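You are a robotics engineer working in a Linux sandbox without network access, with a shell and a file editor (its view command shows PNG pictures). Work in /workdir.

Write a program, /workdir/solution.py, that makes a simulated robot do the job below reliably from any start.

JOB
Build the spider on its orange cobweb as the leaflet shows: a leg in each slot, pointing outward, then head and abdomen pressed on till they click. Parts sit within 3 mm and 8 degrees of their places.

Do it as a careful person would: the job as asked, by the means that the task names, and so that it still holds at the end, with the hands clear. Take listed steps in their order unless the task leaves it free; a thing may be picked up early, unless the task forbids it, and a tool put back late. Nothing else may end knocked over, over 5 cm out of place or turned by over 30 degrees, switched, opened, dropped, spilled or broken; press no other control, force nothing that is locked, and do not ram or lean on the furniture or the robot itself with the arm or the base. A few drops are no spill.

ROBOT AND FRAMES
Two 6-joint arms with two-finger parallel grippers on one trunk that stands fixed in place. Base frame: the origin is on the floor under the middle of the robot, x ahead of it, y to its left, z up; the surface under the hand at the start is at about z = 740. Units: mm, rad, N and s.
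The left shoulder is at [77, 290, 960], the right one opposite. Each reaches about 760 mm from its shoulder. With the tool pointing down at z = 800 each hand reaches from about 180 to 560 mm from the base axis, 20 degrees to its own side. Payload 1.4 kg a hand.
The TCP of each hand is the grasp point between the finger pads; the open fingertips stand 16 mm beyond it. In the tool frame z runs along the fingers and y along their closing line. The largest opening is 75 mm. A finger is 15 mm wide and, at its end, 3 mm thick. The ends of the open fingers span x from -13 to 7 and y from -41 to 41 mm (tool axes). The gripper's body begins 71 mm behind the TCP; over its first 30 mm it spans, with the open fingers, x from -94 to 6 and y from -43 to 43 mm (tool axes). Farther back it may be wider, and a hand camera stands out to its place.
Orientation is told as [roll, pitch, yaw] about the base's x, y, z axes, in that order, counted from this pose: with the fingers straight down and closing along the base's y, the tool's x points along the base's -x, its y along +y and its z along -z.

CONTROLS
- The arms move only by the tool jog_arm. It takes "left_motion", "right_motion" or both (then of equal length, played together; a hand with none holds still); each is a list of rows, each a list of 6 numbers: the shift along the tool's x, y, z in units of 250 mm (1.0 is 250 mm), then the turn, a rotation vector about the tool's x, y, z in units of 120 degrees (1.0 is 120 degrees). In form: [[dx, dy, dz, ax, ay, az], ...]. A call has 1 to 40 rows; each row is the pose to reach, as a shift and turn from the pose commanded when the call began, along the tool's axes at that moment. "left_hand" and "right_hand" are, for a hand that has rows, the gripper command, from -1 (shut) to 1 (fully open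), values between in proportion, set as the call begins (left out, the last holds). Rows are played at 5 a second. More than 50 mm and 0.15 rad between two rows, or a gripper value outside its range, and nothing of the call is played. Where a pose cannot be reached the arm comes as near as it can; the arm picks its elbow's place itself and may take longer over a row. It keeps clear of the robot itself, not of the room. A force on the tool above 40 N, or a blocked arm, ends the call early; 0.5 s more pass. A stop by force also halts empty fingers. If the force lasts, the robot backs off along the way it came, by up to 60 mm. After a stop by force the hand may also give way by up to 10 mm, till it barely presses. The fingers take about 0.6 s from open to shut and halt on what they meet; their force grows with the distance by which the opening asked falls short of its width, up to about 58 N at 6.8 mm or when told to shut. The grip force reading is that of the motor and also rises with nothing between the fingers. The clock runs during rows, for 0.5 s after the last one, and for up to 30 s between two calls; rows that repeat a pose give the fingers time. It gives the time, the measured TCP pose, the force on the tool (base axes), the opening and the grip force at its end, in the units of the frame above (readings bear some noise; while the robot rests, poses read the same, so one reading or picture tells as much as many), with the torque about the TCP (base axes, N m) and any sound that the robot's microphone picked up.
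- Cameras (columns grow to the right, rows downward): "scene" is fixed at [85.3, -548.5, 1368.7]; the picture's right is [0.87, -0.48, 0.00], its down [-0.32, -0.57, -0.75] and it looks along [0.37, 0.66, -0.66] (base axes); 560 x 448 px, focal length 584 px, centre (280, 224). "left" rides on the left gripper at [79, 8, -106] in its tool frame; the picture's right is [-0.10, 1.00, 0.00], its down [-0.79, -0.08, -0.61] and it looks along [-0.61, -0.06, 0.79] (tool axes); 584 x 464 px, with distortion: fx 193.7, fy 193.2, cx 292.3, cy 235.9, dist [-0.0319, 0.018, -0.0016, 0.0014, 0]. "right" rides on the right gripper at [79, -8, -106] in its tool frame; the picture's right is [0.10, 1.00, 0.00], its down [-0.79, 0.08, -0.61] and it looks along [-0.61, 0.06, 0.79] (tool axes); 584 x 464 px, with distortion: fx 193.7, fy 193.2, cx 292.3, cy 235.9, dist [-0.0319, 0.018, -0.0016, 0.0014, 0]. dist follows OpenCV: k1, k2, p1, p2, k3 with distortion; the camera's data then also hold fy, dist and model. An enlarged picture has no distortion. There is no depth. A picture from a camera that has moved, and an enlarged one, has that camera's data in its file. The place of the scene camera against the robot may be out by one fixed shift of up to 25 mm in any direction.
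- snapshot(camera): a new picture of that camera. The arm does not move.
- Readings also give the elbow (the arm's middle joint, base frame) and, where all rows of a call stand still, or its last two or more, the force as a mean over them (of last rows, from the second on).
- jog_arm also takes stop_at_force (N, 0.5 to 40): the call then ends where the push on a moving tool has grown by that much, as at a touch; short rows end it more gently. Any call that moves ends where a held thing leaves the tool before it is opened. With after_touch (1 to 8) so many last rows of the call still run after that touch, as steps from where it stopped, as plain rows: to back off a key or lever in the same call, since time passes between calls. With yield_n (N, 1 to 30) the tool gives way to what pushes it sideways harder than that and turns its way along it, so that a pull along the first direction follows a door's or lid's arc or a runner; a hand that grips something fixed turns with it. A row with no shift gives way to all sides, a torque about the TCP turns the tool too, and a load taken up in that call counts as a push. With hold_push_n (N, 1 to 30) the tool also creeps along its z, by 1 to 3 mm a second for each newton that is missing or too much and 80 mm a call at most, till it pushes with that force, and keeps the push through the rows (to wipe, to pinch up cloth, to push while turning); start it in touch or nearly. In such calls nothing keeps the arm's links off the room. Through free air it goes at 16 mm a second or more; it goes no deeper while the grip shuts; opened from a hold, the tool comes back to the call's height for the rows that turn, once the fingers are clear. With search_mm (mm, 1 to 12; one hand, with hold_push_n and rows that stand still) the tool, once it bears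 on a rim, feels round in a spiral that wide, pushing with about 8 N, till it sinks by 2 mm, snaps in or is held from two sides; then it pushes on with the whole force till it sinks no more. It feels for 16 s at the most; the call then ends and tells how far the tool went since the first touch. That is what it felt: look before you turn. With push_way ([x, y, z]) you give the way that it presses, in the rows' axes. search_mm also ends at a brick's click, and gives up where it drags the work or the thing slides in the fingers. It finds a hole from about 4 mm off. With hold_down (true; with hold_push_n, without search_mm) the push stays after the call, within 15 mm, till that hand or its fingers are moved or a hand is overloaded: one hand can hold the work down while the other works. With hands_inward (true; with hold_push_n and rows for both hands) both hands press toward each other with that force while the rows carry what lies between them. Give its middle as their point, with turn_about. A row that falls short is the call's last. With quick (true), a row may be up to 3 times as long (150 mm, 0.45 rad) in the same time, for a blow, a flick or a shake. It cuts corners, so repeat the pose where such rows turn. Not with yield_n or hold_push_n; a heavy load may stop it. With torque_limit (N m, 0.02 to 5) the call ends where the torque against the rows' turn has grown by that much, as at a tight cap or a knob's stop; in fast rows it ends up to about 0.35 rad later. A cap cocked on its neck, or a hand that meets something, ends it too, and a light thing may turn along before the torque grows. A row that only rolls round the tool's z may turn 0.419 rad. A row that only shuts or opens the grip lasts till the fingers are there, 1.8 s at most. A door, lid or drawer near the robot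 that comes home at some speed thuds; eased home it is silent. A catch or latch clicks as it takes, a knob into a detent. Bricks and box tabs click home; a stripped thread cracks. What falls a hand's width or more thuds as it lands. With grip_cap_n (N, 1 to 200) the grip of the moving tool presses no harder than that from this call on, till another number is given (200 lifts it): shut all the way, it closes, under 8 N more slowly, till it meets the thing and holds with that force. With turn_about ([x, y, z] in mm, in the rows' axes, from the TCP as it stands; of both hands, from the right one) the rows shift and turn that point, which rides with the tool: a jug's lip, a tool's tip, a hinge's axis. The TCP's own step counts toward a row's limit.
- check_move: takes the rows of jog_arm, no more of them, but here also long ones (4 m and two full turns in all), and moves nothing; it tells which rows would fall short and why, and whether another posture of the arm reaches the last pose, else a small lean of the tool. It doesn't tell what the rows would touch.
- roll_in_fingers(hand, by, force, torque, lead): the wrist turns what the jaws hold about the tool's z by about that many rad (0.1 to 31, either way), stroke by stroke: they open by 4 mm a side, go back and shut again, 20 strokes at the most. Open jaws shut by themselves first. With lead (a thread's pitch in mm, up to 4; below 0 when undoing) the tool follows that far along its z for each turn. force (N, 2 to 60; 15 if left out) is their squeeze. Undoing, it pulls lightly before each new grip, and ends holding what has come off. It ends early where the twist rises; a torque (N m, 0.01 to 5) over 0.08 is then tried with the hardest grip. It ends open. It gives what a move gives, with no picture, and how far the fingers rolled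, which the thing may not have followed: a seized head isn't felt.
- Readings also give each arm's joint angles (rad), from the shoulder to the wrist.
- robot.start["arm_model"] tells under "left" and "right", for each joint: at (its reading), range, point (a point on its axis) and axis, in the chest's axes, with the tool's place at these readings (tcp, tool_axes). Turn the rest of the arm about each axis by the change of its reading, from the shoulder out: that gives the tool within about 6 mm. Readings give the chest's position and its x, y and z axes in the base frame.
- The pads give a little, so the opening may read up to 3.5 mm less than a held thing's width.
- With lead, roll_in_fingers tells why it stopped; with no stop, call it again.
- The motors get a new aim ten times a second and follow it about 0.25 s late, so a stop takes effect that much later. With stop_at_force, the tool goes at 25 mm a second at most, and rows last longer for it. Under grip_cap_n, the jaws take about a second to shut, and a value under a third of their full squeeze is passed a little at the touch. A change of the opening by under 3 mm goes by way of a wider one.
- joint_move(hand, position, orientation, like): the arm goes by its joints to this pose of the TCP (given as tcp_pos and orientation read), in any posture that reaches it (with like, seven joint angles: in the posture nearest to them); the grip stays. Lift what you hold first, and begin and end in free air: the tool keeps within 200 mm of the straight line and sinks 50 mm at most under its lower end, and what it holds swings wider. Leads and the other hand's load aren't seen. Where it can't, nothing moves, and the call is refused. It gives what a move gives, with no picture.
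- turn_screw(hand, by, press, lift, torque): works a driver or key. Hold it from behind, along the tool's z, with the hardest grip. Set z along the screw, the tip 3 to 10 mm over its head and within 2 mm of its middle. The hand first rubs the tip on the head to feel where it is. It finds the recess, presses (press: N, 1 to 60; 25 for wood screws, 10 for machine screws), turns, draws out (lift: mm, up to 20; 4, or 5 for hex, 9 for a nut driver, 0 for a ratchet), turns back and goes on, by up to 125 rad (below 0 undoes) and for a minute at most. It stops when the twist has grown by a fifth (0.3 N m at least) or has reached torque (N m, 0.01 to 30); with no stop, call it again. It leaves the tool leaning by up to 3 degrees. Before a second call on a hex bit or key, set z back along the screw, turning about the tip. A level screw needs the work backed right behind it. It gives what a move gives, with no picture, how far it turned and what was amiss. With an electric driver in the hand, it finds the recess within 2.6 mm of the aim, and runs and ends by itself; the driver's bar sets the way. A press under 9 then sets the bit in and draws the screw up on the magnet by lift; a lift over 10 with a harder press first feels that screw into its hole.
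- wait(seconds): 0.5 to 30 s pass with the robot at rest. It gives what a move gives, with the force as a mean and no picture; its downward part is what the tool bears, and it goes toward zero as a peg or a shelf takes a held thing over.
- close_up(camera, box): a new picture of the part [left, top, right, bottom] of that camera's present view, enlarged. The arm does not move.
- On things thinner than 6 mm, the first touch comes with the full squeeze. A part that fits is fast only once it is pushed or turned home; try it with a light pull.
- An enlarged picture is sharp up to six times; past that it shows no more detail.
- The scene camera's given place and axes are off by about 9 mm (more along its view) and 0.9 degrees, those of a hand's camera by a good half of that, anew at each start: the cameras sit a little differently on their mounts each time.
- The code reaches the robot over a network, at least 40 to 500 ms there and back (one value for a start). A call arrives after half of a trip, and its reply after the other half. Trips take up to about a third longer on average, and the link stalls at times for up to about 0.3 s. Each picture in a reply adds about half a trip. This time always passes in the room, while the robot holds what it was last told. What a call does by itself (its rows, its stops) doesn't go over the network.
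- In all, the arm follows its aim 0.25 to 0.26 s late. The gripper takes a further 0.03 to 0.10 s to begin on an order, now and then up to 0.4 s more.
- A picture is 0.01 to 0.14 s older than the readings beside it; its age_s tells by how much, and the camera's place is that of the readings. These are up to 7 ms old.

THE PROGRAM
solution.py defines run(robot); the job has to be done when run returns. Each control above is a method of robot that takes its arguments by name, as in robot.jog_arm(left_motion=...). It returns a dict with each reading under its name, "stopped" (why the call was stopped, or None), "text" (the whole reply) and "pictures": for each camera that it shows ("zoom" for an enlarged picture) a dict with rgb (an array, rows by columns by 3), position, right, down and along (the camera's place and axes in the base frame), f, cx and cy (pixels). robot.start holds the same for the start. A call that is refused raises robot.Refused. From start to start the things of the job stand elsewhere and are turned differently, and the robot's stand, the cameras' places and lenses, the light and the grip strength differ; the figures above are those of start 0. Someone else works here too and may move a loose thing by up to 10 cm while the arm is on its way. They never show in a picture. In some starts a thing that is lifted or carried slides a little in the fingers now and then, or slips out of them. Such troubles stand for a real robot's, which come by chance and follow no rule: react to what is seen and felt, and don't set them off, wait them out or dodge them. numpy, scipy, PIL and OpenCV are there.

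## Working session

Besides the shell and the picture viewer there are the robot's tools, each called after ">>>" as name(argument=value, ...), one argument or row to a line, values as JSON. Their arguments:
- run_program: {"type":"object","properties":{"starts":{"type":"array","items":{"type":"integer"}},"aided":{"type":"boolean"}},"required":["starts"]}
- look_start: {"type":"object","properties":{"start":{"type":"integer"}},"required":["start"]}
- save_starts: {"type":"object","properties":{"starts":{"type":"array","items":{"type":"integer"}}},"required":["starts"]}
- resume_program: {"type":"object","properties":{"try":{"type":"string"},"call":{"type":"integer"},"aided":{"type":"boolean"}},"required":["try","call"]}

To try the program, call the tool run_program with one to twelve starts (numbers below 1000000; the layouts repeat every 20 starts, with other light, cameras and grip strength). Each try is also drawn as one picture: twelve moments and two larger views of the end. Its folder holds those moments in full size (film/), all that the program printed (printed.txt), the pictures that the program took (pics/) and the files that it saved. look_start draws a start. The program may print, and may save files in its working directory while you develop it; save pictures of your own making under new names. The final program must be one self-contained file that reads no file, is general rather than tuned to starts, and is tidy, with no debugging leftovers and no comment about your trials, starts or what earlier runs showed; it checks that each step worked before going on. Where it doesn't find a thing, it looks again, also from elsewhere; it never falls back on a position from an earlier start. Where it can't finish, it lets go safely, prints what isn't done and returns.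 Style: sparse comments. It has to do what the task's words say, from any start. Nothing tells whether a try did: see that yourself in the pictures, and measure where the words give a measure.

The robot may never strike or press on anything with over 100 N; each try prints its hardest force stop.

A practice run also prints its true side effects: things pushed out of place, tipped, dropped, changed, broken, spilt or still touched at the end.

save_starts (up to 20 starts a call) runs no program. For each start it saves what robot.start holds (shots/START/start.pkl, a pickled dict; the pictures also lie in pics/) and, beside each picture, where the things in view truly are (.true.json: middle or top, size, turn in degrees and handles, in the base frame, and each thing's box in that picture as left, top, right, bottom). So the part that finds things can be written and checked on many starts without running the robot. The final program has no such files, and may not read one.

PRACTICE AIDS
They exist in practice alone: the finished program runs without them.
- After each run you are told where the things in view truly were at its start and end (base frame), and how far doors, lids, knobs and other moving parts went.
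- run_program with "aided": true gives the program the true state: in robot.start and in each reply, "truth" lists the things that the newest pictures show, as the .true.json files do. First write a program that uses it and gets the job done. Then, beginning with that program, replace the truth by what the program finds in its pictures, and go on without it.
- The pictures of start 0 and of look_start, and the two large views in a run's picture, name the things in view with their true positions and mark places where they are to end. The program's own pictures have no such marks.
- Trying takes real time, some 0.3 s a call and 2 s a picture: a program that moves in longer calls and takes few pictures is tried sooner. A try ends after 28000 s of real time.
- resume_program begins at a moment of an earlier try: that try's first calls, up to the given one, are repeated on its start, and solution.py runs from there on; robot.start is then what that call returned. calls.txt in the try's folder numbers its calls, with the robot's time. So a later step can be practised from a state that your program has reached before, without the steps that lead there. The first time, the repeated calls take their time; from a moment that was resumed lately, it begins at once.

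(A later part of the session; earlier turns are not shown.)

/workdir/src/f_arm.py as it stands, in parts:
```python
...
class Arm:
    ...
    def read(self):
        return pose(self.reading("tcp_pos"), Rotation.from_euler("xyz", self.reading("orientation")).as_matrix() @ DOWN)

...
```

```bash
cd /workdir && cat src/xlib.py; for k in 5 10 11 12 13 14; do echo "== x$k"; cat src/x$k.py; done; cat replay.py; cat ed.py; cat ev.sh; ls shots | tr '\n' ' '; nproc; grep -l "CARRY web" runs/*/said.txt | wc -l
```

```text
import numpy as np, cv2, time, pickle
from scipy.spatial.transform import Rotation as Ro
np.set_printoptions(precision=2,suppress=True,linewidth=160)
R0=np.diag([-1.,1,-1])
def rv(v): return Ro.from_rotvec(v).as_matrix()
def lg(R): return Ro.from_matrix(R).as_rotvec()
def tool(yaw,lean=0,roll=0):
    return rv([0,0,np.radians(yaw)])@rv([0,-np.radians(lean),0])@rv([np.radians(roll),0,0])@R0
def rpy(R): return Ro.from_matrix(R@R0).as_euler('xyz')
class X:
    def __init__(s,robot): s.r=robot; s.o=robot.start; s.log=[]; s.zooms=[]
    def pose(s,h): return np.array(s.o[h+'_tcp_pos']),Ro.from_euler('xyz',s.o[h+'_orientation']).as_matrix()@R0
    def took(s,o):
        if 'left_tcp_pos' in o: s.o=o
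        return o
    def jm(s,h,p,R,**k):
        try: return s.took(s.r.joint_move(hand=h,position=[float(a) for a in p],orientation=[float(a) for a in rpy(R)],**k))
        except s.r.Refused as e: print('refused',e)
    def rel(s,h,d,w=(0,0,0),step=20,hold=1,grip=None,**k):
        p,R=s.pose(h); d=R.T@np.array(d,float); w=R.T@np.array(w,float)
        n=int(max(1,np.ceil(np.linalg.norm(d)/step),np.ceil(np.linalg.norm(w)/0.1)))
        rows=[[*(d*min(i,n)/n/250),*(w*min(i,n)/n/np.radians(120))] for i in range(1,n+1+hold)]
        a={h+'_motion':[[float(x) for x in r] for r in rows]}
        if grip is not None: a[h+'_hand']=grip
        return s.took(s.r.jog_arm(**a,**k))
    def go(s,h,p,R,n=2,**k):
        for i in range(n):
            a,A=s.pose(h); o=s.rel(h,np.array(p)-a,lg(R@A.T),**k)
        return o
    def show(s,h,tag=''):
        o=s.o; print(tag,'t',o['time_s'],o[h+'_tcp_pos'],np.degrees(o[h+'_orientation']),'F',o[h+'_contact_force'],'w',o[h+'_width'],o[h+'_gripper_force'],o['stopped'])
    def cam(s,h):
        return s.r.snapshot(camera=h)['pictures'][h]
    def zoom(s,c,P,p,r):
        d=np.array(p)-P['position']; z=d@P['along']
        x,y=d@P['right']/z,d@P['down']/z
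        u,v=P['cx']+P['f']*x,P['cy']+P['f']*y
        hh=r*P['f']/z; H,W=P['rgb'].shape[:2]
        b=[int(max(0,u-hh*W/H)),int(max(0,v-hh)),int(min(W,u+hh*W/H)),int(min(H,v+hh))]
        o=s.r.close_up(camera=c,box=b); Z=o['pictures']['zoom']
        return Z
== x5
@guarded
def run(robot):
    j = Builder(robot)
    j.survey(("web",) + RACKS + PARTS)
    j.acquaint()
    say(*[n + fmt(T) for n, T in j.things.items()])
    j.arrange()
    for k in range(2): j.add_leg()
    for n in PARTS: j.add_part(n)
    for a in j.arms: a.park()
== x10
def inject(j, rng, wanted):
    """lets go of the held thing at a random moment of its way; wanted: numbers of the holds"""
    play, seen = Arm.play, {}
    def f(arm, poses, opening=None, **o):
        h = j.hold
        if h and h.arm is arm and opening is None and not o and arm.clasped and h.name != "stray" and (h.slot is not None or h.name in PARTS or not seen):
            if id(h) not in seen: seen[id(h)] = [h, int(rng.integers(6, 45)) if (h.name, sum(v[0].name == h.name for v in seen.values())) in wanted else 10 ** 6]
            left = seen[id(h)][1]
            seen[id(h)][1] -= len(poses)
            if 0 <= left < len(poses) or (left < 100 and poses[-1][2, 3] < 822 and poses[-1][2, 3] < arm.aim[2, 3] - 5):
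                left = min(left, len(poses) - 1); seen[id(h)][1] = 10 ** 6
                if left: play(arm, poses[:left])
                w = arm.clasped
                say('LET FALL', h.name, fmt(h.place)); print('let fall', h.name)
                play(arm, [arm.aim] * 4, w + 18); play(arm, [arm.aim] * 4, 0)
                arm.clasped = w
                raise Trouble("injected")
        return play(arm, poses, opening, **o)
    Arm.play = f

@guarded
def run(robot):
    j = Builder(robot)
    rng = np.random.default_rng(int(robot.start["left_tcp_pos"][0] * 10) + SEED)
    inject(j, rng, WANTED(rng))
    j.build()
    print(j.undone())
SEED = 2
WANTED = lambda rng: [("head", 0)] + [("abdomen", 0)] * (rng.random() < 0.4)
== x11

@guarded
def run(robot):
    b = Builder(robot)
    while b.area is None and b.setbacks < 5:
        b.attempt(b.step)
    web = b.things["web"]
    for spot in ((222, -36, 169), (225, 60, 10)):
        b.attempt(lambda: b.survey(["abdomen"]))
        b.attempt(lambda: b.carry("abdomen", flat(spot[0], spot[1], spot[2] * DEG)))
        b.things.pop("abdomen", None)
        b.attempt(lambda: b.survey(["abdomen"]))
        b.attempt(lambda: b.carry("abdomen", b.aside("abdomen", web)))
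    for arm in b.arms:
        b.attempt(arm.park)
== x12

@guarded
def run(robot):
    b = Builder(robot)
    rng = np.random.default_rng(int(abs(robot.start["left_tcp_pos"][0]) * 10))
    todo = [int(rng.choice([2, 4, 6, 8])), 9]
    step = b.step

    def wrapped():
        if todo and not b.hold and len(b.filled) + len(b.fitted) == todo[0] and "web" in b.things:
            todo.pop(0)
            old = b.things["web"]
            space = b.space("web")
            for _ in range(300):
                T = shifted(old, (rng.uniform(45, 85), rng.uniform(-35, 35), 0))
                take = b.merit("web", old, b.space("web", extra=[b.legs_on(old)]), 16)
                if T[0, 3] < 545 and space.tree.query(b.cloud("web", T))[0].min() > 12 and b.merit("web", T, space, 12, take).max() > 0.3:
                    say("INJECT", fmt(old), fmt(T))
                    b.carry("web", T)
                    b.things["web"] = old
                    for arm in b.arms:
                        arm.park()
                    break
        step()

    b.step = wrapped
    b.build()
    print(b.undone())
== x13
def upset(self):
    """The other hand takes the overturned head or abdomen from the far side."""
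    hold, giver, name = self.hold, self.hold.arm, self.hold.name
    taker, G = self.arms[giver is self.arms[0]], GRASPS[name]
    gap = cKDTree(apply(inv(hold.T), hand_bulk(giver.width))).query(hand_at(G, girth(name, G)))[0].min(1)
    G = G[(lean_of(G) > 159 * DEG) & (gap > 9)]
    offers = np.array(spun(pose((380, 0, 970), rot(EX * -75 * DEG * giver.side))))
    room = np.minimum(giver.room(offers @ inv(hold.T))[:, None], taker.room(backed(offers[:, None] @ G, 40)))
    i, j = np.unravel_index(np.argmax(room), room.shape)
    say('TURN', i, lean_of(G[j]) / DEG, room.max())
    giver.move(giver.overhead(giver.aim), offers[i] @ inv(hold.T))
    T, W = hold.place, hold.place @ G[j]
    taker.move(backed(W, 60), opening=75)
    self.view = taker.picture(apply(T, 15 * EZ), 55)
    r = settle_part(self.view, name, [inv(taker.camera) @ T], spread(5, (10, 10, 15)), 20)
    say('taker sees', '%.2f %d' % (r.share, r.hits), untwist(inv(T) @ taker.camera @ r.T) / spread(1, 1))
    if r.share < 0.1:
        raise Trouble(f"the other hand does not see the {name}")
    seen = taker.camera @ r.T
    W = shifted(W, apply(seen, 15 * EZ) - apply(T, 15 * EZ))
    taker.move(backed(W, 36), W, step=8)
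    self.clasp(taker, name, G[j])
    self.hold = Hold(taker, name, inv(taker.tool) @ seen)
    giver.grip(75)
    giver.move(backed(giver.aim, 60), step=10)
    giver.park()
    self.check_part(0)



@guarded
def run(robot):
    b = Builder(robot)
    b.attempt(b.step); b.attempt(b.step)
    for name in PARTS:
        def flip():
            merit = b.merit(name, b.things[name], b.space(name), 16)
            arm, G = b.best(name, merit)
            b.make_way(arm); b.take(arm, name, G)
            upset(b); b.put_aside()
        b.attempt(flip)
        b.things.pop(name, None); b.fallen.add(name); b.setbacks = 0
        say("INJECTED", name)
        for _ in range(8):
            b.attempt(b.step)
            if b.setbacks > 6 or not b.hold and name in b.things and not askew(b.things[name]): break
        print(name, b.setbacks, name in b.things and fmt(b.things[name]))
    for arm in b.arms: arm.park()
== x14
@guarded
def run(robot):
    j = Builder(robot)
    rng = np.random.default_rng(int(robot.start["left_tcp_pos"][0] * 10))
    j.survey(["web", *RACKS]); j.acquaint()
    if j.area[0, 0] < 200:
        j.arrange()
        for name in PARTS:
            best = None
            for k in range(200):
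                T = flat(j.area[0, 0] + rng.uniform(4, 9), rng.uniform(-140, 140), (rng.choice([0, 180]) + rng.uniform(-16, 16)) * DEG)
                take = j.merit(name, j.things[name], j.space(name), 16)
                if j.merit(name, T, j.space(name), 12, take).max() > 0.2 and j.space(name).tree.query(j.cloud(name, T))[0].min() > 25: best = T; break
            if best is not None:
                print('staged', name, fmt(best)); j.attempt(lambda: j.carry(name, best)); j.things.pop(name, None); j.survey(PARTS)
        j.build()
    else:
        fit_part = j.fit_part
        def f():
            j.fit_part = fit_part
            h = j.hold; arm = h.arm
            W = j.things["web"] @ pose((rng.uniform(-6, 6), rng.choice([48, 48, -58]), 0))
            W = shifted(W, EZ * 58) @ inv(h.T)
            arm.travel(W); arm.lower(arm.eased(W))
            w = arm.clasped
            say('LET FALL', h.name, fmt(h.place)); print('let fall', h.name, fmt(inv(j.things["web"]) @ h.place))
            arm.grip(w + 18); arm.rise(50); arm.grip(0); arm.clasped = w
            raise Trouble("injected")
        j.fit_part = f
        j.build()
    print(j.undone())
"""replay.py RUN [module]: runs the current solution.py on the logged replies of RUN"""
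import pickle,glob,sys,json,os,numpy as np,cv2
class Done(BaseException): pass
class Replay:
    class Refused(Exception): pass
    def __init__(s,d,stop=None):
        s.start,s.log=pickle.load(open(d+'/log.pkl','rb'));s.k=0;s.stop=stop;s.d=d
        s.files=sorted(f for f in glob.glob(d+'/pics/*.png') if not os.path.basename(f).startswith('000'))
        s.start=dict(s.start,pictures={c:s.pic(d+f'/pics/000_{c}.png') for c in('left','right','scene')});s.n=0
    def pic(s,f):
        P=json.load(open(f[:-4]+'.json'));P['rgb']=cv2.imread(f)[...,::-1].copy();return P
    def __getattr__(s,c):
        def f(**a):
            if s.k>=len(s.log) or s.k==s.stop: raise Done()
            c0,a0,o=s.log[s.k];s.k+=1
            if c0!=c: print('DIVERGED at',s.k,c0,c);raise Done()
            if isinstance(o,str): raise s.Refused(o)
            o=dict(o)
            if o.get('pictures'):
                (key,p),=o['pictures'].items();s.file=s.files[s.n];o['pictures']={key:dict(p,rgb=s.pic(s.file)['rgb'])};s.n+=1
            return o
        return f
def replay(d,stop=None,src=None,patch=None):
    G={'__name__':'sol'};exec(compile(open(src or d+'/solution.py').read(),'sol','exec'),G)
    if patch: patch(G)
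    R=Replay(d,stop);J=[];init=G['Scout'].__init__
    def grab(self,r): J.append(self);init(self,r)
    G['Scout'].__init__=grab
    try: G['run'](R)
    except Done: pass
    return G,J[0],R
def picfile(d,k):
    st,log=pickle.load(open(d+'/log.pkl','rb'));files=sorted(f for f in glob.glob(d+'/pics/*.png') if not os.path.basename(f).startswith('000'))
    return files[sum(c[0] in('snapshot','close_up') for c in log[:k])-1]
if __name__=='__main__':
    if sys.argv[1]=='pic': print(*[picfile(sys.argv[2],int(k)) for k in sys.argv[3:]])
    else: replay(sys.argv[1],src='solution.py',patch=lambda G:G.update(ECHO=True))
def sub(f,a,b):
    f='/workdir/src/'+{'a':'a_geom','b':'b_fit','c':'c_models','d':'d_find','e':'e_chain','f':'f_arm','g':'g_look','h':'h_plan','i':'i_build'}.get(f,f)+'.py'
    s=open(f).read(); assert s.count(a)==1,(f,s.count(a),a); open(f,'w').write(s.replace(a,b))
#!/bin/sh
# ev.sh RUN a b : events
grep -vE "^#[0-9]+ (rack|web 0.[6-9]|web 1|leg shows|aimed|inspect|LEG|held)" $1/said.txt | awk -F'[# ]' -v a=${2:-0} -v b=${3:-9999} '$2>=a && $2<=b' | sed -E 's/([0-9]\.[0-9]{2})[0-9]+/\1/g; s/ +/ /g' | cut -c1-110
0 1 10 11 12 13 14 15 16 17 18 19 2 3 4 5 6 7 8 9 2
128
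```

```bash
cd /workdir && for f in runs/*/said.txt; do awk -v f=$f '/PART head/{h=1} /CARRY web/{if(h) print f, $0}' $f; done | head; sed -n 310,345p src/i_build.py; grep -h "CARRY web" runs/03[4-9]*/said.txt runs/04*/said.txt | head -40
```

```text
runs/036_start14/said.txt #307 CARRY web right (496.4 43.9 0.0 y-89.9 t0.0) (541.9 10.1 0.0 y-89.9 t0.0) 30
runs/036_start15/said.txt #292 CARRY web right (468.5 -24.2 0.0 y-100.7 t0.0) (524.9 -27.8 0.0 y-100.7 t0.0) 30
runs/036_start3/said.txt #297 CARRY web right (482.0 -33.7 0.0 y60.2 t0.0) (535.5 -40.7 0.0 y60.2 t0.0) 20
runs/036_start4/said.txt #315 CARRY web right (475.6 -43.4 0.0 y-101.5 t0.0) (538.7 -12.4 0.0 y-101.5 t0.0) 30
runs/036_start7/said.txt #302 CARRY web right (452.6 -5.9 0.0 y76.3 t0.0) (522.1 -5.4 0.0 y76.3 t0.0) 30
runs/036_start9/said.txt #262 CARRY web right (476.0 -23.4 0.0 y-100.9 t0.0) (525.8 -38.6 0.0 y-100.9 t0.0) 20
runs/037_start12/said.txt #241 CARRY web left (425.9 35.5 0.0 y-92.8 t0.0) (495.6 19.2 0.0 y-92.8 t0.0) 20
runs/037_start14/said.txt #275 CARRY web left (495.7 41.8 0.0 y-89.8 t0.0) (543.4 51.1 0.0 y-89.8 t0.0) 30
runs/037_start14/said.txt #368 CARRY web left (540.3 52.9 0.0 y-89.6 t0.0) (480.3 42.9 0.0 y-74.6 t0.0) 30
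runs/037_start15/said.txt #299 CARRY web right (468.0 -25.2 0.0 y-101.1 t0.0) (524.4 -28.8 0.0 y-101.1 t0.0) 30
                    shots.append((self.view, camera))
                shots.append((arm.picture(), camera))
        return shots

    def count_legs(self, shots):
        self.filled = []
        for slot, seat in enumerate(self.things["web"] @ LEG_SEATS):
            r = fit_shots(shots, leg_model, seat, (0.7,))
            say('inspect', slot, '%.2f' % r.share, untwist(inv(seat) @ r.T) / spread(1, 1))
            if r.share > 0.38 and at_home(seat, r.T):
                self.filled.append(slot)

    def lost(self):
        return max(0, 8 - len(self.filled) - sum(map(len, self.racked.values())))

    def hunt_leg(self):
        shots = []
        for vantages, back in ((VANTAGES, 0), (VANTAGES[:2], 150)):
            shots += self.tour(vantages, back)
            if not back:
                self.count_legs(shots[::2])
                if not self.lost():
                    return True
            known = [self.cloud(n) for n in self.things if n != "web"] + [self.legs_on(self.things["web"])]
            T = trace_leg(shots, np.vstack(known), self.area)
            if T is not None:
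                break
        else:
            return False
        say('FOUND', fmt(T @ pose(LEG_MIDDLE)))
        for base, key, seat in self.homes():
            if at_home(self.things[base] @ seat, T):
                self.legs_in(base).append(key)
                return True
        self.things["stray"] = T
        return True
#25 CARRY web left (449.4 -36.0 0.0 y-87.2 t0.0) (439.4 -36.0 0.0 y-87.2 t0.0) 0
#25 CARRY web right (508.9 -20.8 0.0 y88.0 t0.0) (458.9 -10.8 0.0 y73.0 t0.0) 16
#25 CARRY web right (528.1 -36.6 0.0 y90.8 t0.0) (458.1 -6.6 0.0 y75.8 t0.0) 24
#40 CARRY web left (561.4 24.2 0.0 y-0.2 t0.0) (441.4 14.2 0.0 y-90.2 t0.0) 32
#40 CARRY web left (519.4 -8.8 0.0 y14.8 t0.0) (449.4 11.2 0.0 y74.8 t0.0) 24
#25 CARRY web right (493.1 -32.4 0.0 y-98.2 t0.0) (453.1 -12.4 0.0 y-98.2 t0.0) 0
#40 CARRY web left (473.4 0.8 0.0 y-86.0 t0.0) (443.4 0.8 0.0 y-86.0 t0.0) 0
#39 CARRY web left (534.3 17.8 0.0 y6.9 t0.0) (414.3 -2.2 0.0 y-38.1 t0.0) 24
#25 CARRY web left (444.0 36.7 0.0 y-92.6 t0.0) (424.0 36.7 0.0 y-77.6 t0.0) 0
#41 CARRY web left (498.5 48.7 0.0 y-89.6 t0.0) (428.5 18.7 0.0 y-89.6 t0.0) 0
#258 CARRY web left (427.7 21.4 0.0 y-89.7 t0.0) (496.3 42.0 0.0 y-89.7 t0.0) 24
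#307 CARRY web right (496.4 43.9 0.0 y-89.9 t0.0) (541.9 10.1 0.0 y-89.9 t0.0) 30
#41 CARRY web left (473.5 1.1 0.0 y-85.8 t0.0) (443.5 1.1 0.0 y-85.8 t0.0) 0
#224 CARRY web left (443.2 4.7 0.0 y-85.9 t0.0) (515.8 4.0 0.0 y-85.9 t0.0) 24
#243 CARRY web left (518.1 5.1 0.0 y-85.8 t0.0) (468.1 -24.9 0.0 y-100.8 t0.0) 24
#292 CARRY web right (468.5 -24.2 0.0 y-100.7 t0.0) (524.9 -27.8 0.0 y-100.7 t0.0) 30
#26 CARRY web right (508.5 -20.9 0.0 y87.9 t0.0) (458.5 -10.9 0.0 y72.9 t0.0) 16
#129 CARRY web right (463.3 -10.1 0.0 y74.5 t0.0) (516.3 -4.2 0.0 y74.5 t0.0) 24
#173 CARRY web right (518.8 -2.8 0.0 y74.9 t0.0) (478.8 -32.8 0.0 y59.9 t0.0) 24
#297 CARRY web right (482.0 -33.7 0.0 y60.2 t0.0) (535.5 -40.7 0.0 y60.2 t0.0) 20
#54 CARRY web right (516.5 -27.3 0.0 y-86.6 t0.0) (446.5 -7.3 0.0 y-86.6 t0.0) 16
#204 CARRY web right (445.5 -7.0 0.0 y-86.1 t0.0) (512.7 -41.9 0.0 y-86.1 t0.0) 24
#251 CARRY web right (516.9 -42.8 0.0 y-86.1 t0.0) (476.9 -42.8 0.0 y-101.1 t0.0) 24
#315 CARRY web right (475.6 -43.4 0.0 y-101.5 t0.0) (538.7 -12.4 0.0 y-101.5 t0.0) 30
#25 CARRY web right (528.3 -37.5 0.0 y90.8 t0.0) (458.3 -7.5 0.0 y75.8 t0.0) 24
#76 CARRY web left (459.6 -9.8 0.0 y76.6 t0.0) (522.2 -7.9 0.0 y76.6 t0.0) 24
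#130 CARRY web left (524.2 -7.8 0.0 y76.9 t0.0) (454.2 -7.8 0.0 y76.9 t0.0) 24
#302 CARRY web right (452.6 -5.9 0.0 y76.3 t0.0) (522.1 -5.4 0.0 y76.3 t0.0) 30
#41 CARRY web right (504.3 -27.7 0.0 y-86.9 t0.0) (414.3 -37.7 0.0 y-101.9 t0.0) 0
#170 CARRY web left (412.2 -41.1 0.0 y-101.8 t0.0) (476.7 -25.4 0.0 y-101.8 t0.0) 24
#262 CARRY web right (476.0 -23.4 0.0 y-100.9 t0.0) (525.8 -38.6 0.0 y-100.9 t0.0) 20
#109 CARRY web left (373.7 13.2 0.0 y-92.7 t0.0) (426.5 39.8 0.0 y-92.7 t0.0) 0
#241 CARRY web left (425.9 35.5 0.0 y-92.8 t0.0) (495.6 19.2 0.0 y-92.8 t0.0) 20
#41 CARRY web left (498.3 49.2 0.0 y-89.6 t0.0) (428.3 19.2 0.0 y-89.6 t0.0) 0
#221 CARRY web left (428.5 21.4 0.0 y-89.6 t0.0) (497.1 41.9 0.0 y-89.6 t0.0) 24
#275 CARRY web left (495.7 41.8 0.0 y-89.8 t0.0) (543.4 51.1 0.0 y-89.8 t0.0) 30
#368 CARRY web left (540.3 52.9 0.0 y-89.6 t0.0) (480.3 42.9 0.0 y-74.6 t0.0) 30
#34 CARRY web right (473.6 1.1 0.0 y-85.9 t0.0) (443.6 1.1 0.0 y-85.9 t0.0) 0
#213 CARRY web left (442.4 0.8 0.0 y-86.2 t0.0) (515.0 0.1 0.0 y-86.2 t0.0) 24
#232 CARRY web left (517.3 2.7 0.0 y-86.0 t0.0) (467.3 -27.3 0.0 y-101.0 t0.0) 24
```

```bash
cd /workdir && cat src/d_find.py | sed -n 1,140p; sed -n 1,232p src/b_fit.py
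```

```text
# ---------------------------------------------------------------- finding things anywhere in a picture

CELL = 3.0
FIELD = lattice(np.arange(90, 790, CELL), np.arange(-450, 450, CELL), (TABLE,)).reshape(234, 300, 3)


def colour_at(view, T, X, test):
    """A colour test at those model points that show in the picture."""
    Y = apply(T, X)
    uv = view.project(Y)
    ok = view.inside(uv) & (Y[:, 2] > 20)
    return test(view.sample(uv[ok])) if ok.any() else np.zeros(0)


def scan(view, camera, template, turns=(0,), keep=3, floor=0.3):
    """Places on the table that best match template, a list of (image, model points, weight)."""
    plans, rim = {}, 34

    def plan(k, z):
        if (k, z) not in plans:
            Y = apply(inv(camera), FIELD + z * EZ)
            uv = view.project(Y).astype(np.float32)
            seen = view.inside(uv) & (Y[..., 2] > 20)
            plans[k, z] = cv2.remap(np.float32(template[k][0]), uv, None, cv2.INTER_LINEAR) * seen
        return plans[k, z]

    rows, columns = FIELD.shape[0] - 2 * rim, FIELD.shape[1] - 2 * rim
    score = np.zeros((len(turns), rows, columns), np.float32)
    for layer, turn in zip(score, turns):
        for k, (_, X, weight) in enumerate(template):
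            for x, y, z in X @ rot(EZ * turn).T:
                i, j = rim + int(round(x / CELL)), rim + int(round(y / CELL))
                layer += np.float32(weight / len(X)) * plan(k, 6 * round(z / 6))[i:i + rows, j:j + columns]
    cells, found = FIELD[rim:-rim, rim:-rim], []
    while len(found) < keep and score.max() > floor:
        t, i, j = np.unravel_index(np.argmax(score), score.shape)
        found.append(inv(camera) @ flat(*cells[i, j, :2], turns[t]))
        score[:, np.linalg.norm(cells - cells[i, j], axis=-1) < 50] = 0
    return found


def darkness(view, size):
    """How much darker each pixel is than the surroundings, for things up to size pixels wide."""
    level = cv2.GaussianBlur(bright(view.rgb), (0, 0), 0.7)
    around = cv2.morphologyEx(level, cv2.MORPH_CLOSE, np.ones((size, size), np.uint8))
    return ramp(level / (around + 1), 0.75, 0.5)


def on_table(camera, r, slack=25):
    T = camera @ r.T
    return abs(T[2, 3] - TABLE) < slack and tilt(T) < 8 * DEG


def pixels(view, T, mm, most=60):
    return [int(np.clip(r * view.f[0] / norm(T[:3, 3]), 3, most)) for r in mm]


def settle_web(view, T, sigma):
    """Fits the outline, then the threads; the heading is right but for a multiple of 30 degrees."""
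    T = fit(view, web_outline, T, sigma, reaches=pixels(view, T, (22, 14, 8, 4))).T
    turns = [T @ flat(0, 0, a * DEG, 0) for a in range(-15, 15, 3)]
    reach = min(12, *pixels(view, T, (3,)))
    S = max((fit(view, web_model, S, sigma, reaches=(reach,)) for S in turns), key=lambda r: r.hits).T
    return fit(view, web_model, S, sigma, reaches=(reach, reach, 4, 3, 3))


def post_side(view, T):
    spot = np.vstack([circle(r, POST, 8) for r in (3, 8)]) + POST_Y * EY
    turns = [T @ flat(0, 0, k * 30 * DEG, 0) for k in range(12)]
    score = np.array([colour_at(view, S, spot, lambda c: purple(c) - 0.5 * orange(c)).sum() / len(spot)
                      - behind_body(spot - POST_Y * EY + apply(inv(T) @ S, POST_Y * EY) + 12 * EZ, inv(T)[:3, 3]).mean()
                      for S in turns])
    best, second = np.argsort(-score)[:2]
    return turns[best] if score[best] > 0.35 and score[best] > score[second] + 0.3 else None


def spot_web(view, camera):
    return scan(view, camera, [(purple(view.rgb), np.vstack([circle(8, DISC, 4), circle(28, 18, 12)]), 0.5),
                               (orange(view.rgb), np.vstack([circle(70, 0, 12), circle(86, 0, 12)]), 0.5)], floor=0.45)


def spot_racks(view, camera):
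    thin, spine = darkness(view, 15), beads(np.array([HIP + 0.3 * (KNEE - HIP), KNEE, ANKLE, FOOT]), 14)
    legs = np.vstack([spine + y * EY for y in BERTHS])
    gaps = np.vstack([spine[::2] + y * EY for y in (-84, -42, 0, 42, 84)])
    bar = lattice((-3,), (-73, -42, 0, 42, 73), (18,))
    return scan(view, camera, [(thin, legs, 0.8), (thin, gaps, -0.6), (wood(view.rgb), bar, 0.2)],
                np.arange(0, 360, 6) * DEG, keep=4, floor=0.4)


def spot_head(view, camera):
    skin, web = purple(view.rgb), orange(view.rgb) * (1 - wood(view.rgb))
    return scan(view, camera, [(skin + lime(view.rgb), circle(16, 12, 12), 0.6), (skin, circle(7, 12, 6), 0.4),
                               (skin, circle(34, 12, 16), -1.0), (web, circle(40, 12, 16), -0.4)], floor=0.4)


def spot_abdomen(view, camera):
    dark = darkness(view, 71)
    spots = orange(view.rgb) * (1 - wood(view.rgb))
    return scan(view, camera, [(dark, np.vstack([circle(9, 18, 6), circle(19, 18, 12)]), 1.0),
                               (spots, lattice((-6, 0, 6), (-6, 0, 6), (42,)), 0.4),
                               (dark, circle(46, 18, 16), -0.7)], keep=4, floor=0.4)


MODELS = {"head": head_model, "abdomen": abdomen_model}


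def spun(T):
    return [T @ flat(0, 0, a * DEG, 0) for a in range(0, 360, 20)]


def settle_part(view, name, guesses, sigma, mm):
    """The best fit of head or abdomen from any of the guesses."""
    def model(eye):
        # The black abdomen's lower rim merges with its shadow.
        return [chosen(g, (g[0][:, 2] > 15) | (g[3] != "black" or eye[2] < 0)) for g in MODELS[name](eye)]

    reach, reaches = pixels(view, guesses[0], (mm,), 90)[0], pixels(view, guesses[0], (4, 3, 2, 1, 0, 0))
    fits = [fit(view, model, sweep(view, model, S, reach, 1)[0], sigma, S, reaches) for S in guesses]
    return max(fits, key=lambda r: r.hits - 0.4 * r.count)


def settle_fallen(view, name, T):
    """Fits one that may lie on its crown, or rolled any way about its length."""
    T = settle_part(view, name, spun(T) + spun(T @ UPSET[name]), spread((20, 20, 4), (6, 6, 20)), 22).T
    middle = pose(UPSET[name][:3, 3] / 2)
    rolls = [pose(R=rot(EZ * turn) @ rot(EY * roll * DEG)) for turn in (0, np.pi) for roll in range(0, 360, 12)]
    return settle_part(view, name, [T @ middle @ R @ inv(middle) for R in rolls], spread(3, 8), 2)


# ---------------------------------------------------------------- finding a fallen leg in several pictures

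VOXEL = 3.5
BONES = beads(np.array([[0, 0, 11], [0, 0, 22], KNEE, ANKLE, FOOT]), 7) - KNEE


def ink(view):
    """Where the picture shows something thin, dark and colourless."""

# ---------------------------------------------------------------- fitting outlines to pictures

def camera_pose(pic):
    u, _, v = np.linalg.svd(np.array([pic["right"], pic["down"], pic["along"]], float).T)
    return pose(pic["position"], u @ v)


class View:
    def __init__(self, pic, gain=1.0):
        self.rgb = np.asarray(pic["rgb"], np.float32) * np.float32(gain)
        self.h, self.w = self.rgb.shape[:2]
        self.f = np.array([pic["f"], pic.get("fy", pic["f"])], float)
        self.c = np.array([pic["cx"], pic["cy"]], float) - 0.5
        self.dist = np.array(pic["dist"], float) if pic.get("dist") is not None else None
        self.mask = None

    def project(self, X):
        X = np.asarray(X, float)
        p = X[..., :2] / np.maximum(X[..., 2:], 1.0)
        if self.dist is not None:
            k1, k2, p1, p2 = self.dist[:4]
            x, y = p[..., 0], p[..., 1]
            r2 = np.minimum(x * x + y * y, 6.0)
            g = 1 + k1 * r2 + k2 * r2 * r2
            p = np.stack([x * g + 2 * p1 * x * y + p2 * (r2 + 2 * x * x),
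                          y * g + p1 * (r2 + 2 * y * y) + 2 * p2 * x * y], -1)
        return p * self.f + self.c

    def rays(self, uv):
        uv = np.asarray(uv, float)
        X = np.concatenate([(uv - self.c) / self.f, np.ones(uv.shape[:-1] + (1,))], -1)
        for _ in range(0 if self.dist is None else 8):
            X[..., :2] += (uv - self.project(X)) / self.f
        return X

    def inside(self, uv, margin=2):
        ok = (uv >= margin).all(-1) & (uv[..., 0] < self.w - 1 - margin) & (uv[..., 1] < self.h - 1 - margin)
        if self.mask is not None:
            i = np.clip(np.round(uv), 0, [self.w - 1, self.h - 1]).astype(int)
            ok &= self.mask[i[..., 1], i[..., 0]] == 0
        return ok

    def sample(self, uv):
        m = np.asarray(uv, np.float32).reshape(len(uv), -1, 2)
        return cv2.remap(self.rgb, m, None, cv2.INTER_LINEAR).reshape(uv.shape[:-1] + (3,))


def bright(c):
    return np.maximum(np.maximum(c[..., 0], c[..., 1]), c[..., 2])


def orange(c):
    r, g, b = c[..., 0] + 3, c[..., 1], c[..., 2]
    return ramp(g / r, 0.74, 0.66) * ramp(b / r, 0.58, 0.48) * ramp(r, 45, 70) * ramp(g - b, 2, 10)


def purple(c):
    r, g, b = c[..., 0], c[..., 1] + 3, c[..., 2]
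    return ramp(b / g, 1.2, 1.45) * ramp(r / g, 0.95, 1.1) * ramp(b, 25, 40)


def lime(c):
    r, g, b = c[..., 0] + 3, c[..., 1] + 3, c[..., 2]
    return ramp(g / r, 0.74, 0.82) * ramp(b / g, 0.8, 0.66) * ramp(g, 45, 65)


def wood(c):
    r, g, b = c[..., 0] + 3, c[..., 1], c[..., 2]
    return ramp(b / r, 0.72, 0.62) * ramp(r, 50, 70) * ramp(g / r, 0.5, 0.58)


def slide(P, k):
    return np.roll(P, -k, 1)


def thread_line(P, scale):
    k = int(np.clip(round(0.9 * scale + 1), 2, 7))
    a, b = slide(P, -k), slide(P, k)
    red = gaussian_filter1d(P[..., 0], 0.2 * k, axis=1)
    dip = 1 - 2 * red / (a[..., 0] + b[..., 0] + 1)
    return dip * ramp(dip, 0.0, 0.06) * np.minimum(orange(a), orange(b)) * 2


def contrast_edge(within):
    def response(P, scale):
        d = np.linalg.norm(slide(P, -1) - slide(P, 1), axis=-1)
        a, b = slide(P, -3), slide(P, 3)
        return d / (bright(a) + bright(b) + 30) * 2 * within(a, b)
    return response


def blackness(a, b):
    return ramp(bright(a), 125, 95) * ramp(bright(b) / (bright(a) + 5), 1.1, 1.5)


def duskiness(a, b):
    inner, outer = (a[..., 2] + 2) / (a[..., 1] + 3), (b[..., 2] + 2) / (b[..., 1] + 3)
    darker = ramp(bright(b) / (bright(a) + 5), 1.3, 1.7)
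    return ramp(inner, 0.88, 1.05) * np.maximum(ramp(inner / outer, 1.04, 1.2), darker)


EDGES = {
    "thread": thread_line,
    "orange": contrast_edge(lambda a, b: orange(a) * (1 - orange(b))),
    "purple": contrast_edge(lambda a, b: purple(a) * (1 - purple(b))),
    "dusky": contrast_edge(duskiness),
    "lime": contrast_edge(lambda a, b: lime(a) * (1 - lime(b))),
    "wood": contrast_edge(lambda a, b: wood(a) * ramp(bright(b), 50, 70)),
    "black": contrast_edge(blackness),
    "any": contrast_edge(lambda a, b: 1.0),
}


def marks(X, along, out, kind):
    """Outline points with their direction along the edge and a direction across it, outward."""
    X = np.asarray(X, float).reshape(-1, 3)
    return X, np.broadcast_to(along, X.shape), np.broadcast_to(out, X.shape), kind


def segment(a, b, out, kind, gap=1.5, trim=0.5):
    a, b = np.asarray(a, float), np.asarray(b, float)
    n = norm(b - a)
    t = np.linspace(trim, n - trim, max(2, int(round(n / gap)))) / n
    return marks(a + t[:, None] * (b - a), (b - a) / n, np.asarray(out, float), kind)


def merged(groups):
    kinds = sorted({g[3] for g in groups})
    return [tuple(np.vstack([g[i] for g in groups if g[3] == k]) for i in range(3)) + (k,) for k in kinds]


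def normals(view, T, X, along, out):
    uv = view.project(apply(T, X))
    t = unit(view.project(apply(T, X + 0.1 * along)) - uv)
    n = np.stack([t[:, 1], -t[:, 0]], 1)
    flip = ((view.project(apply(T, X + 0.1 * out)) - uv) * n).sum(1) < 0
    return uv, np.where(flip[:, None], -n, n)


def responses(view, T, model, reach):
    """Edge strength along the normal of every outline point that lies in the picture."""
    got = []
    for X, along, out, kind in model(inv(T)[:3, 3]):
        uv, n = normals(view, T, X, along, out)
        depth = apply(T, X)[:, 2]
        ok = view.inside(uv, 4) & (depth > 20)
        if ok.sum() < 2:
            continue
        X, uv, n = X[ok], uv[ok], n[ok]
        s = np.arange(-reach - 8, reach + 9.0)
        line = uv[:, None] + s[None, :, None] * n[:, None]
        t = np.stack([-n[:, 1], n[:, 0]], 1)[:, None]
        P = (view.sample(line - t) + view.sample(line) + view.sample(line + t)) / 3
        R = EDGES[kind](gaussian_filter1d(P, 0.7, axis=1), view.f[0] / np.median(depth[ok]))
        got.append((X, uv, n, (np.maximum(R, 0) * view.inside(line))[:, 8:-8]))
    return [np.concatenate(g) for g in zip(*got)] if got else None


def peaks(R, reach):
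    s = np.arange(-reach, reach + 1.0)
    top = (R >= slide(R, 1)) & (R > slide(R, -1))
    top[:, [0, -1]] = False
    i = np.argmax(top * np.sqrt(R) * np.exp(-0.5 * (s / (0.7 * reach)) ** 2), 1).clip(1, 2 * reach - 1)
    row = np.arange(len(R))
    a, b, c = R[row, i - 1], R[row, i], R[row, i + 1]
    d = s[i] + np.clip(0.5 * (a - c) / np.minimum(a - 2 * b + c, -1e-6), -1, 1)
    return d, ramp(b, 0.03, 0.15) * top[row, i]


def slopes(view, T, X, n):
    base = view.project(apply(T, X))
    steps = np.diag([0.01] * 3 + [1e-4] * 3)
    return np.stack([((view.project(apply(T @ twist(e), X)) - base) * n).sum(1) / e.sum() for e in steps], 1)


class Fit:
    def __init__(self, T, hits=0.0, count=1, cov=None):
        self.T, self.hits, self.count, self.share, self.cov = T, hits, count, hits / max(count, 1), cov


def fit(view, model, T, sigma, prior=None, reaches=(12, 8, 5, 3, 3)):
    """Pose of model in the camera. sigma is the doubt of prior, along the model's own axes."""
    prior = T if prior is None else prior
    weight = np.linalg.inv(sigma) if np.ndim(sigma) == 2 else np.diag(sigma ** -2.0)
    for reach in reaches:
        got = responses(view, T, model, reach)
        if got is None:
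            return Fit(T)
        X, _, n, R = got
        d, w0 = peaks(R, reach)
        J, off, x = slopes(view, T, X, n), untwist(inv(prior) @ T), np.zeros(6)
        trust = min(1.0, 60.0 / len(X)) / (0.2 * reach) ** 2
        for scale in np.geomspace(reach, max(0.25 * reach, 0.7), 6):
            w = w0 / (1 + ((d - J @ x) / scale) ** 2) ** 2 * trust
            H = J.T @ (J * w[:, None]) + weight
            x = np.linalg.solve(H, J.T @ (w * d) - weight @ off)
        T = T @ twist(x)
    return Fit(T, float((w0 * (np.abs(d - J @ x) < 1.0)).sum()), len(X), np.linalg.inv(H))


def sweep(view, model, T, reach, keep=3):
    """Poses, turned about the camera, at which the outline lies best on the picture's edges."""
    got = responses(view, T, model, int(1.5 * reach) + 2)
    if got is None:
        return [T]
    X, uv, n, R = got
    R = gaussian_filter1d(np.minimum(R, 0.25), 1.2 + reach / 25, axis=1)
    g = np.arange(-reach, reach + 1.0, max(1, reach // 20))
    shifts = np.stack(np.meshgrid(g, g), -1).reshape(-1, 2)
    pick = np.arange(len(X))[::max(1, len(X) // 300)]
    score = R[pick, np.round(shifts @ n[pick].T).astype(int) + R.shape[1] // 2].sum(1)
    middle, found = uv.mean(0), []
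    for _ in range(keep):
        best = shifts[np.argmax(score)]
        score[np.linalg.norm(shifts - best, axis=1) < max(5, reach / 4)] = -1
        a, b = unit(view.rays([middle, middle + best]))
        found.append(pose(R=rot(np.cross(a, b))) @ T)
    return found


def search(view, model, T, sigma, mm, turns=(0,), keep=2, enough=2.0):
    """Like fit, from a guess that may be mm off and turned by any of turns (degrees)."""
    reach = int(np.clip(mm * view.f[0] / max(norm(T[:3, 3]), 50), 4, 90))
    best = Fit(T)
    for turn in turns:
        for S in sweep(view, model, T @ flat(0, 0, turn * DEG, 0), reach, keep):
            best = max(best, fit(view, model, S, sigma, T), key=lambda r: r.hits)
            if best.share > enough:
                return best
    return best
```

```bash
cd /workdir && ./ev.sh runs/037_start14 270 420 | head -60; ls shots/16 shots/16/pics; python3 - <<'E'
import json
print(open('/workdir/shots/16/pics/000_scene.true.json').read()[:700])
E
```

```text
#270 MORE 1.30 12.9
#271 PRESS 18 [ 0.2 -0.64 -2.99 0.01 0.12 0.09] [ 2.3 -2. 18. ] True
#275 CHECK 0.60 [ 0.22 0.38 0.92 1.49 0.61 -0.67]
#275 INJECT (495.7 41.8 0.0 y-89.8 t0.0) (543.4 51.1 0.0 y-89.8 t0.0)
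#275 CARRY web left (495.7 41.8 0.0 y-89.8 t0.0) (543.4 51.1 0.0 y-89.8 t0.0) 30
#283 set down (540.5 51.8 -1.0 y-89.4 t0.5) 4.0 45.4
#288 CARRY abdomen right (329.5 -136.1 0.0 y-101.3 t0.0) (342.0 -121.9 0.0 y-101.3 t0.0) 0
#291 abdomen 0.78 140 [-0.46 1.81 -2.66 0.17 -0.05 -0.17]
#295 in hand 0.83 113 [ 0.05 -0.98 1.42 0.09 -0.11 0.01] 48.4
#298 set down (341.7 -123.0 -1.9 y-101.7 t0.2) 3.8 48.4
#302 abdomen 0.82 147 [-0.17 1.03 -2.18 0.28 0.16 0.12]
#302 PART abdomen left 0.45 25
#306 abdomen 0.09 11 [-17.15 31.98 0.2 -0.1 0.03 54.84]
#306 TROUBLE the abdomen is not where it was 
#310 CARRY abdomen right (316.1 -217.0 0.0 y-108.4 t0.0) (342.0 -121.9 0.0 y-108.4 t0.0) 5
#314 abdomen 0.75 135 [ 4.04 -5.4 -2.55 -0.15 -0.54 0.49]
#318 in hand 0.79 109 [-0.03 -0.5 0.72 0.35 -0.14 0.29] 48.1
#322 set down (341.6 -121.7 -2.1 y-108.4 t0.3) 7.6 48.1
#326 abdomen 0.81 144 [-0.49 0.64 -2.29 0.1 -0.03 -0.2 ]
#326 PART abdomen left 0.45 25
#330 abdomen 0.70 93 [ 2.75 4.59 0.72 1.08 -0.45 0.21]
#334 in hand 0.88 101 [-0.22 -2.87 2.45 -0.55 -0.16 -0.79] 48.2
#336 in hand 0.81 93 [ 0.15 -0.11 0.02 -0.02 -0.2 0.34] 48.2
#337 web 0.13 18 [-7.58 24.2 4.15 2.04 0.45 -0.58]
#337 TROUBLE the web is not where it was 
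#362 ASIDE abdomen (342.0 163.1 0.0 y-150.3 t0.0) False
#365 set down (341.0 161.9 -1.3 y-150.3 t0.3) 7.5 48.2
#368 CARRY web left (540.3 52.9 0.0 y-89.6 t0.0) (480.3 42.9 0.0 y-74.6 t0.0) 30
#376 set down (477.9 43.9 -0.7 y-74.8 t0.5) 7.3 45.7
#380 PART abdomen left 0.90 20
#383 abdomen 0.78 108 [ 1.28 0.48 -2.61 0.19 0.19 0.47]
#387 in hand 0.86 101 [-0.15 -1.26 1.39 -0.29 -0.15 -0.12] 48.3
#389 in hand 0.76 89 [ 0.09 -0.38 0.19 0.01 -0.05 -0.32] 48.3
#396 DOWN [-0.47 -0.93 -0.16 -0.14 0.19 0.05] [ 0.1 -1.6 6.9] True
#400 CHECK 0.84 [ 0.24 1.31 -1.15 0.64 -0.15 0.41]
shots/16:
pics
start.pkl

shots/16/pics:
000_left.json
000_left.png
000_left.true.json
000_right.json
000_right.png
000_right.true.json
000_scene.json
000_scene.png
000_scene.true.json
{"time_s": 0.0, "things": [{"name": "cobweb stand", "centre": [526.0, 36.0, 760.0], "size": [194.0, 194.0, 41.0], "yaw": 10.0, "tilt": 0, "foot_top_z": [740.0, 781.0], "box": [167, 234, 283, 330]}, {"name": "spider leg", "centre": [388.0, 204.0, 772.0], "size": [70.0, 8.0, 64.0], "yaw": 90.0, "tilt": 0, "foot_top_z": [740.0, 805.0], "box": [216, 373, 240, 383]}, {"name": "spider leg", "centre": [430.0, 204.0, 772.0], "size": [70.0, 8.0, 64.0], "yaw": 90.0, "tilt": 0, "foot_top_z": [740.0, 805.0], "box": [187, 357, 218, 384]}, {"name": "spider leg", "centre": [472.0, 204.0, 772.0], "size": [70.0, 8.0, 64.0], "yaw": 90.0, "tilt": 0, "foot_top_z": [740.0, 805.0], "box": [164, 343, 197, 384]}, {
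```

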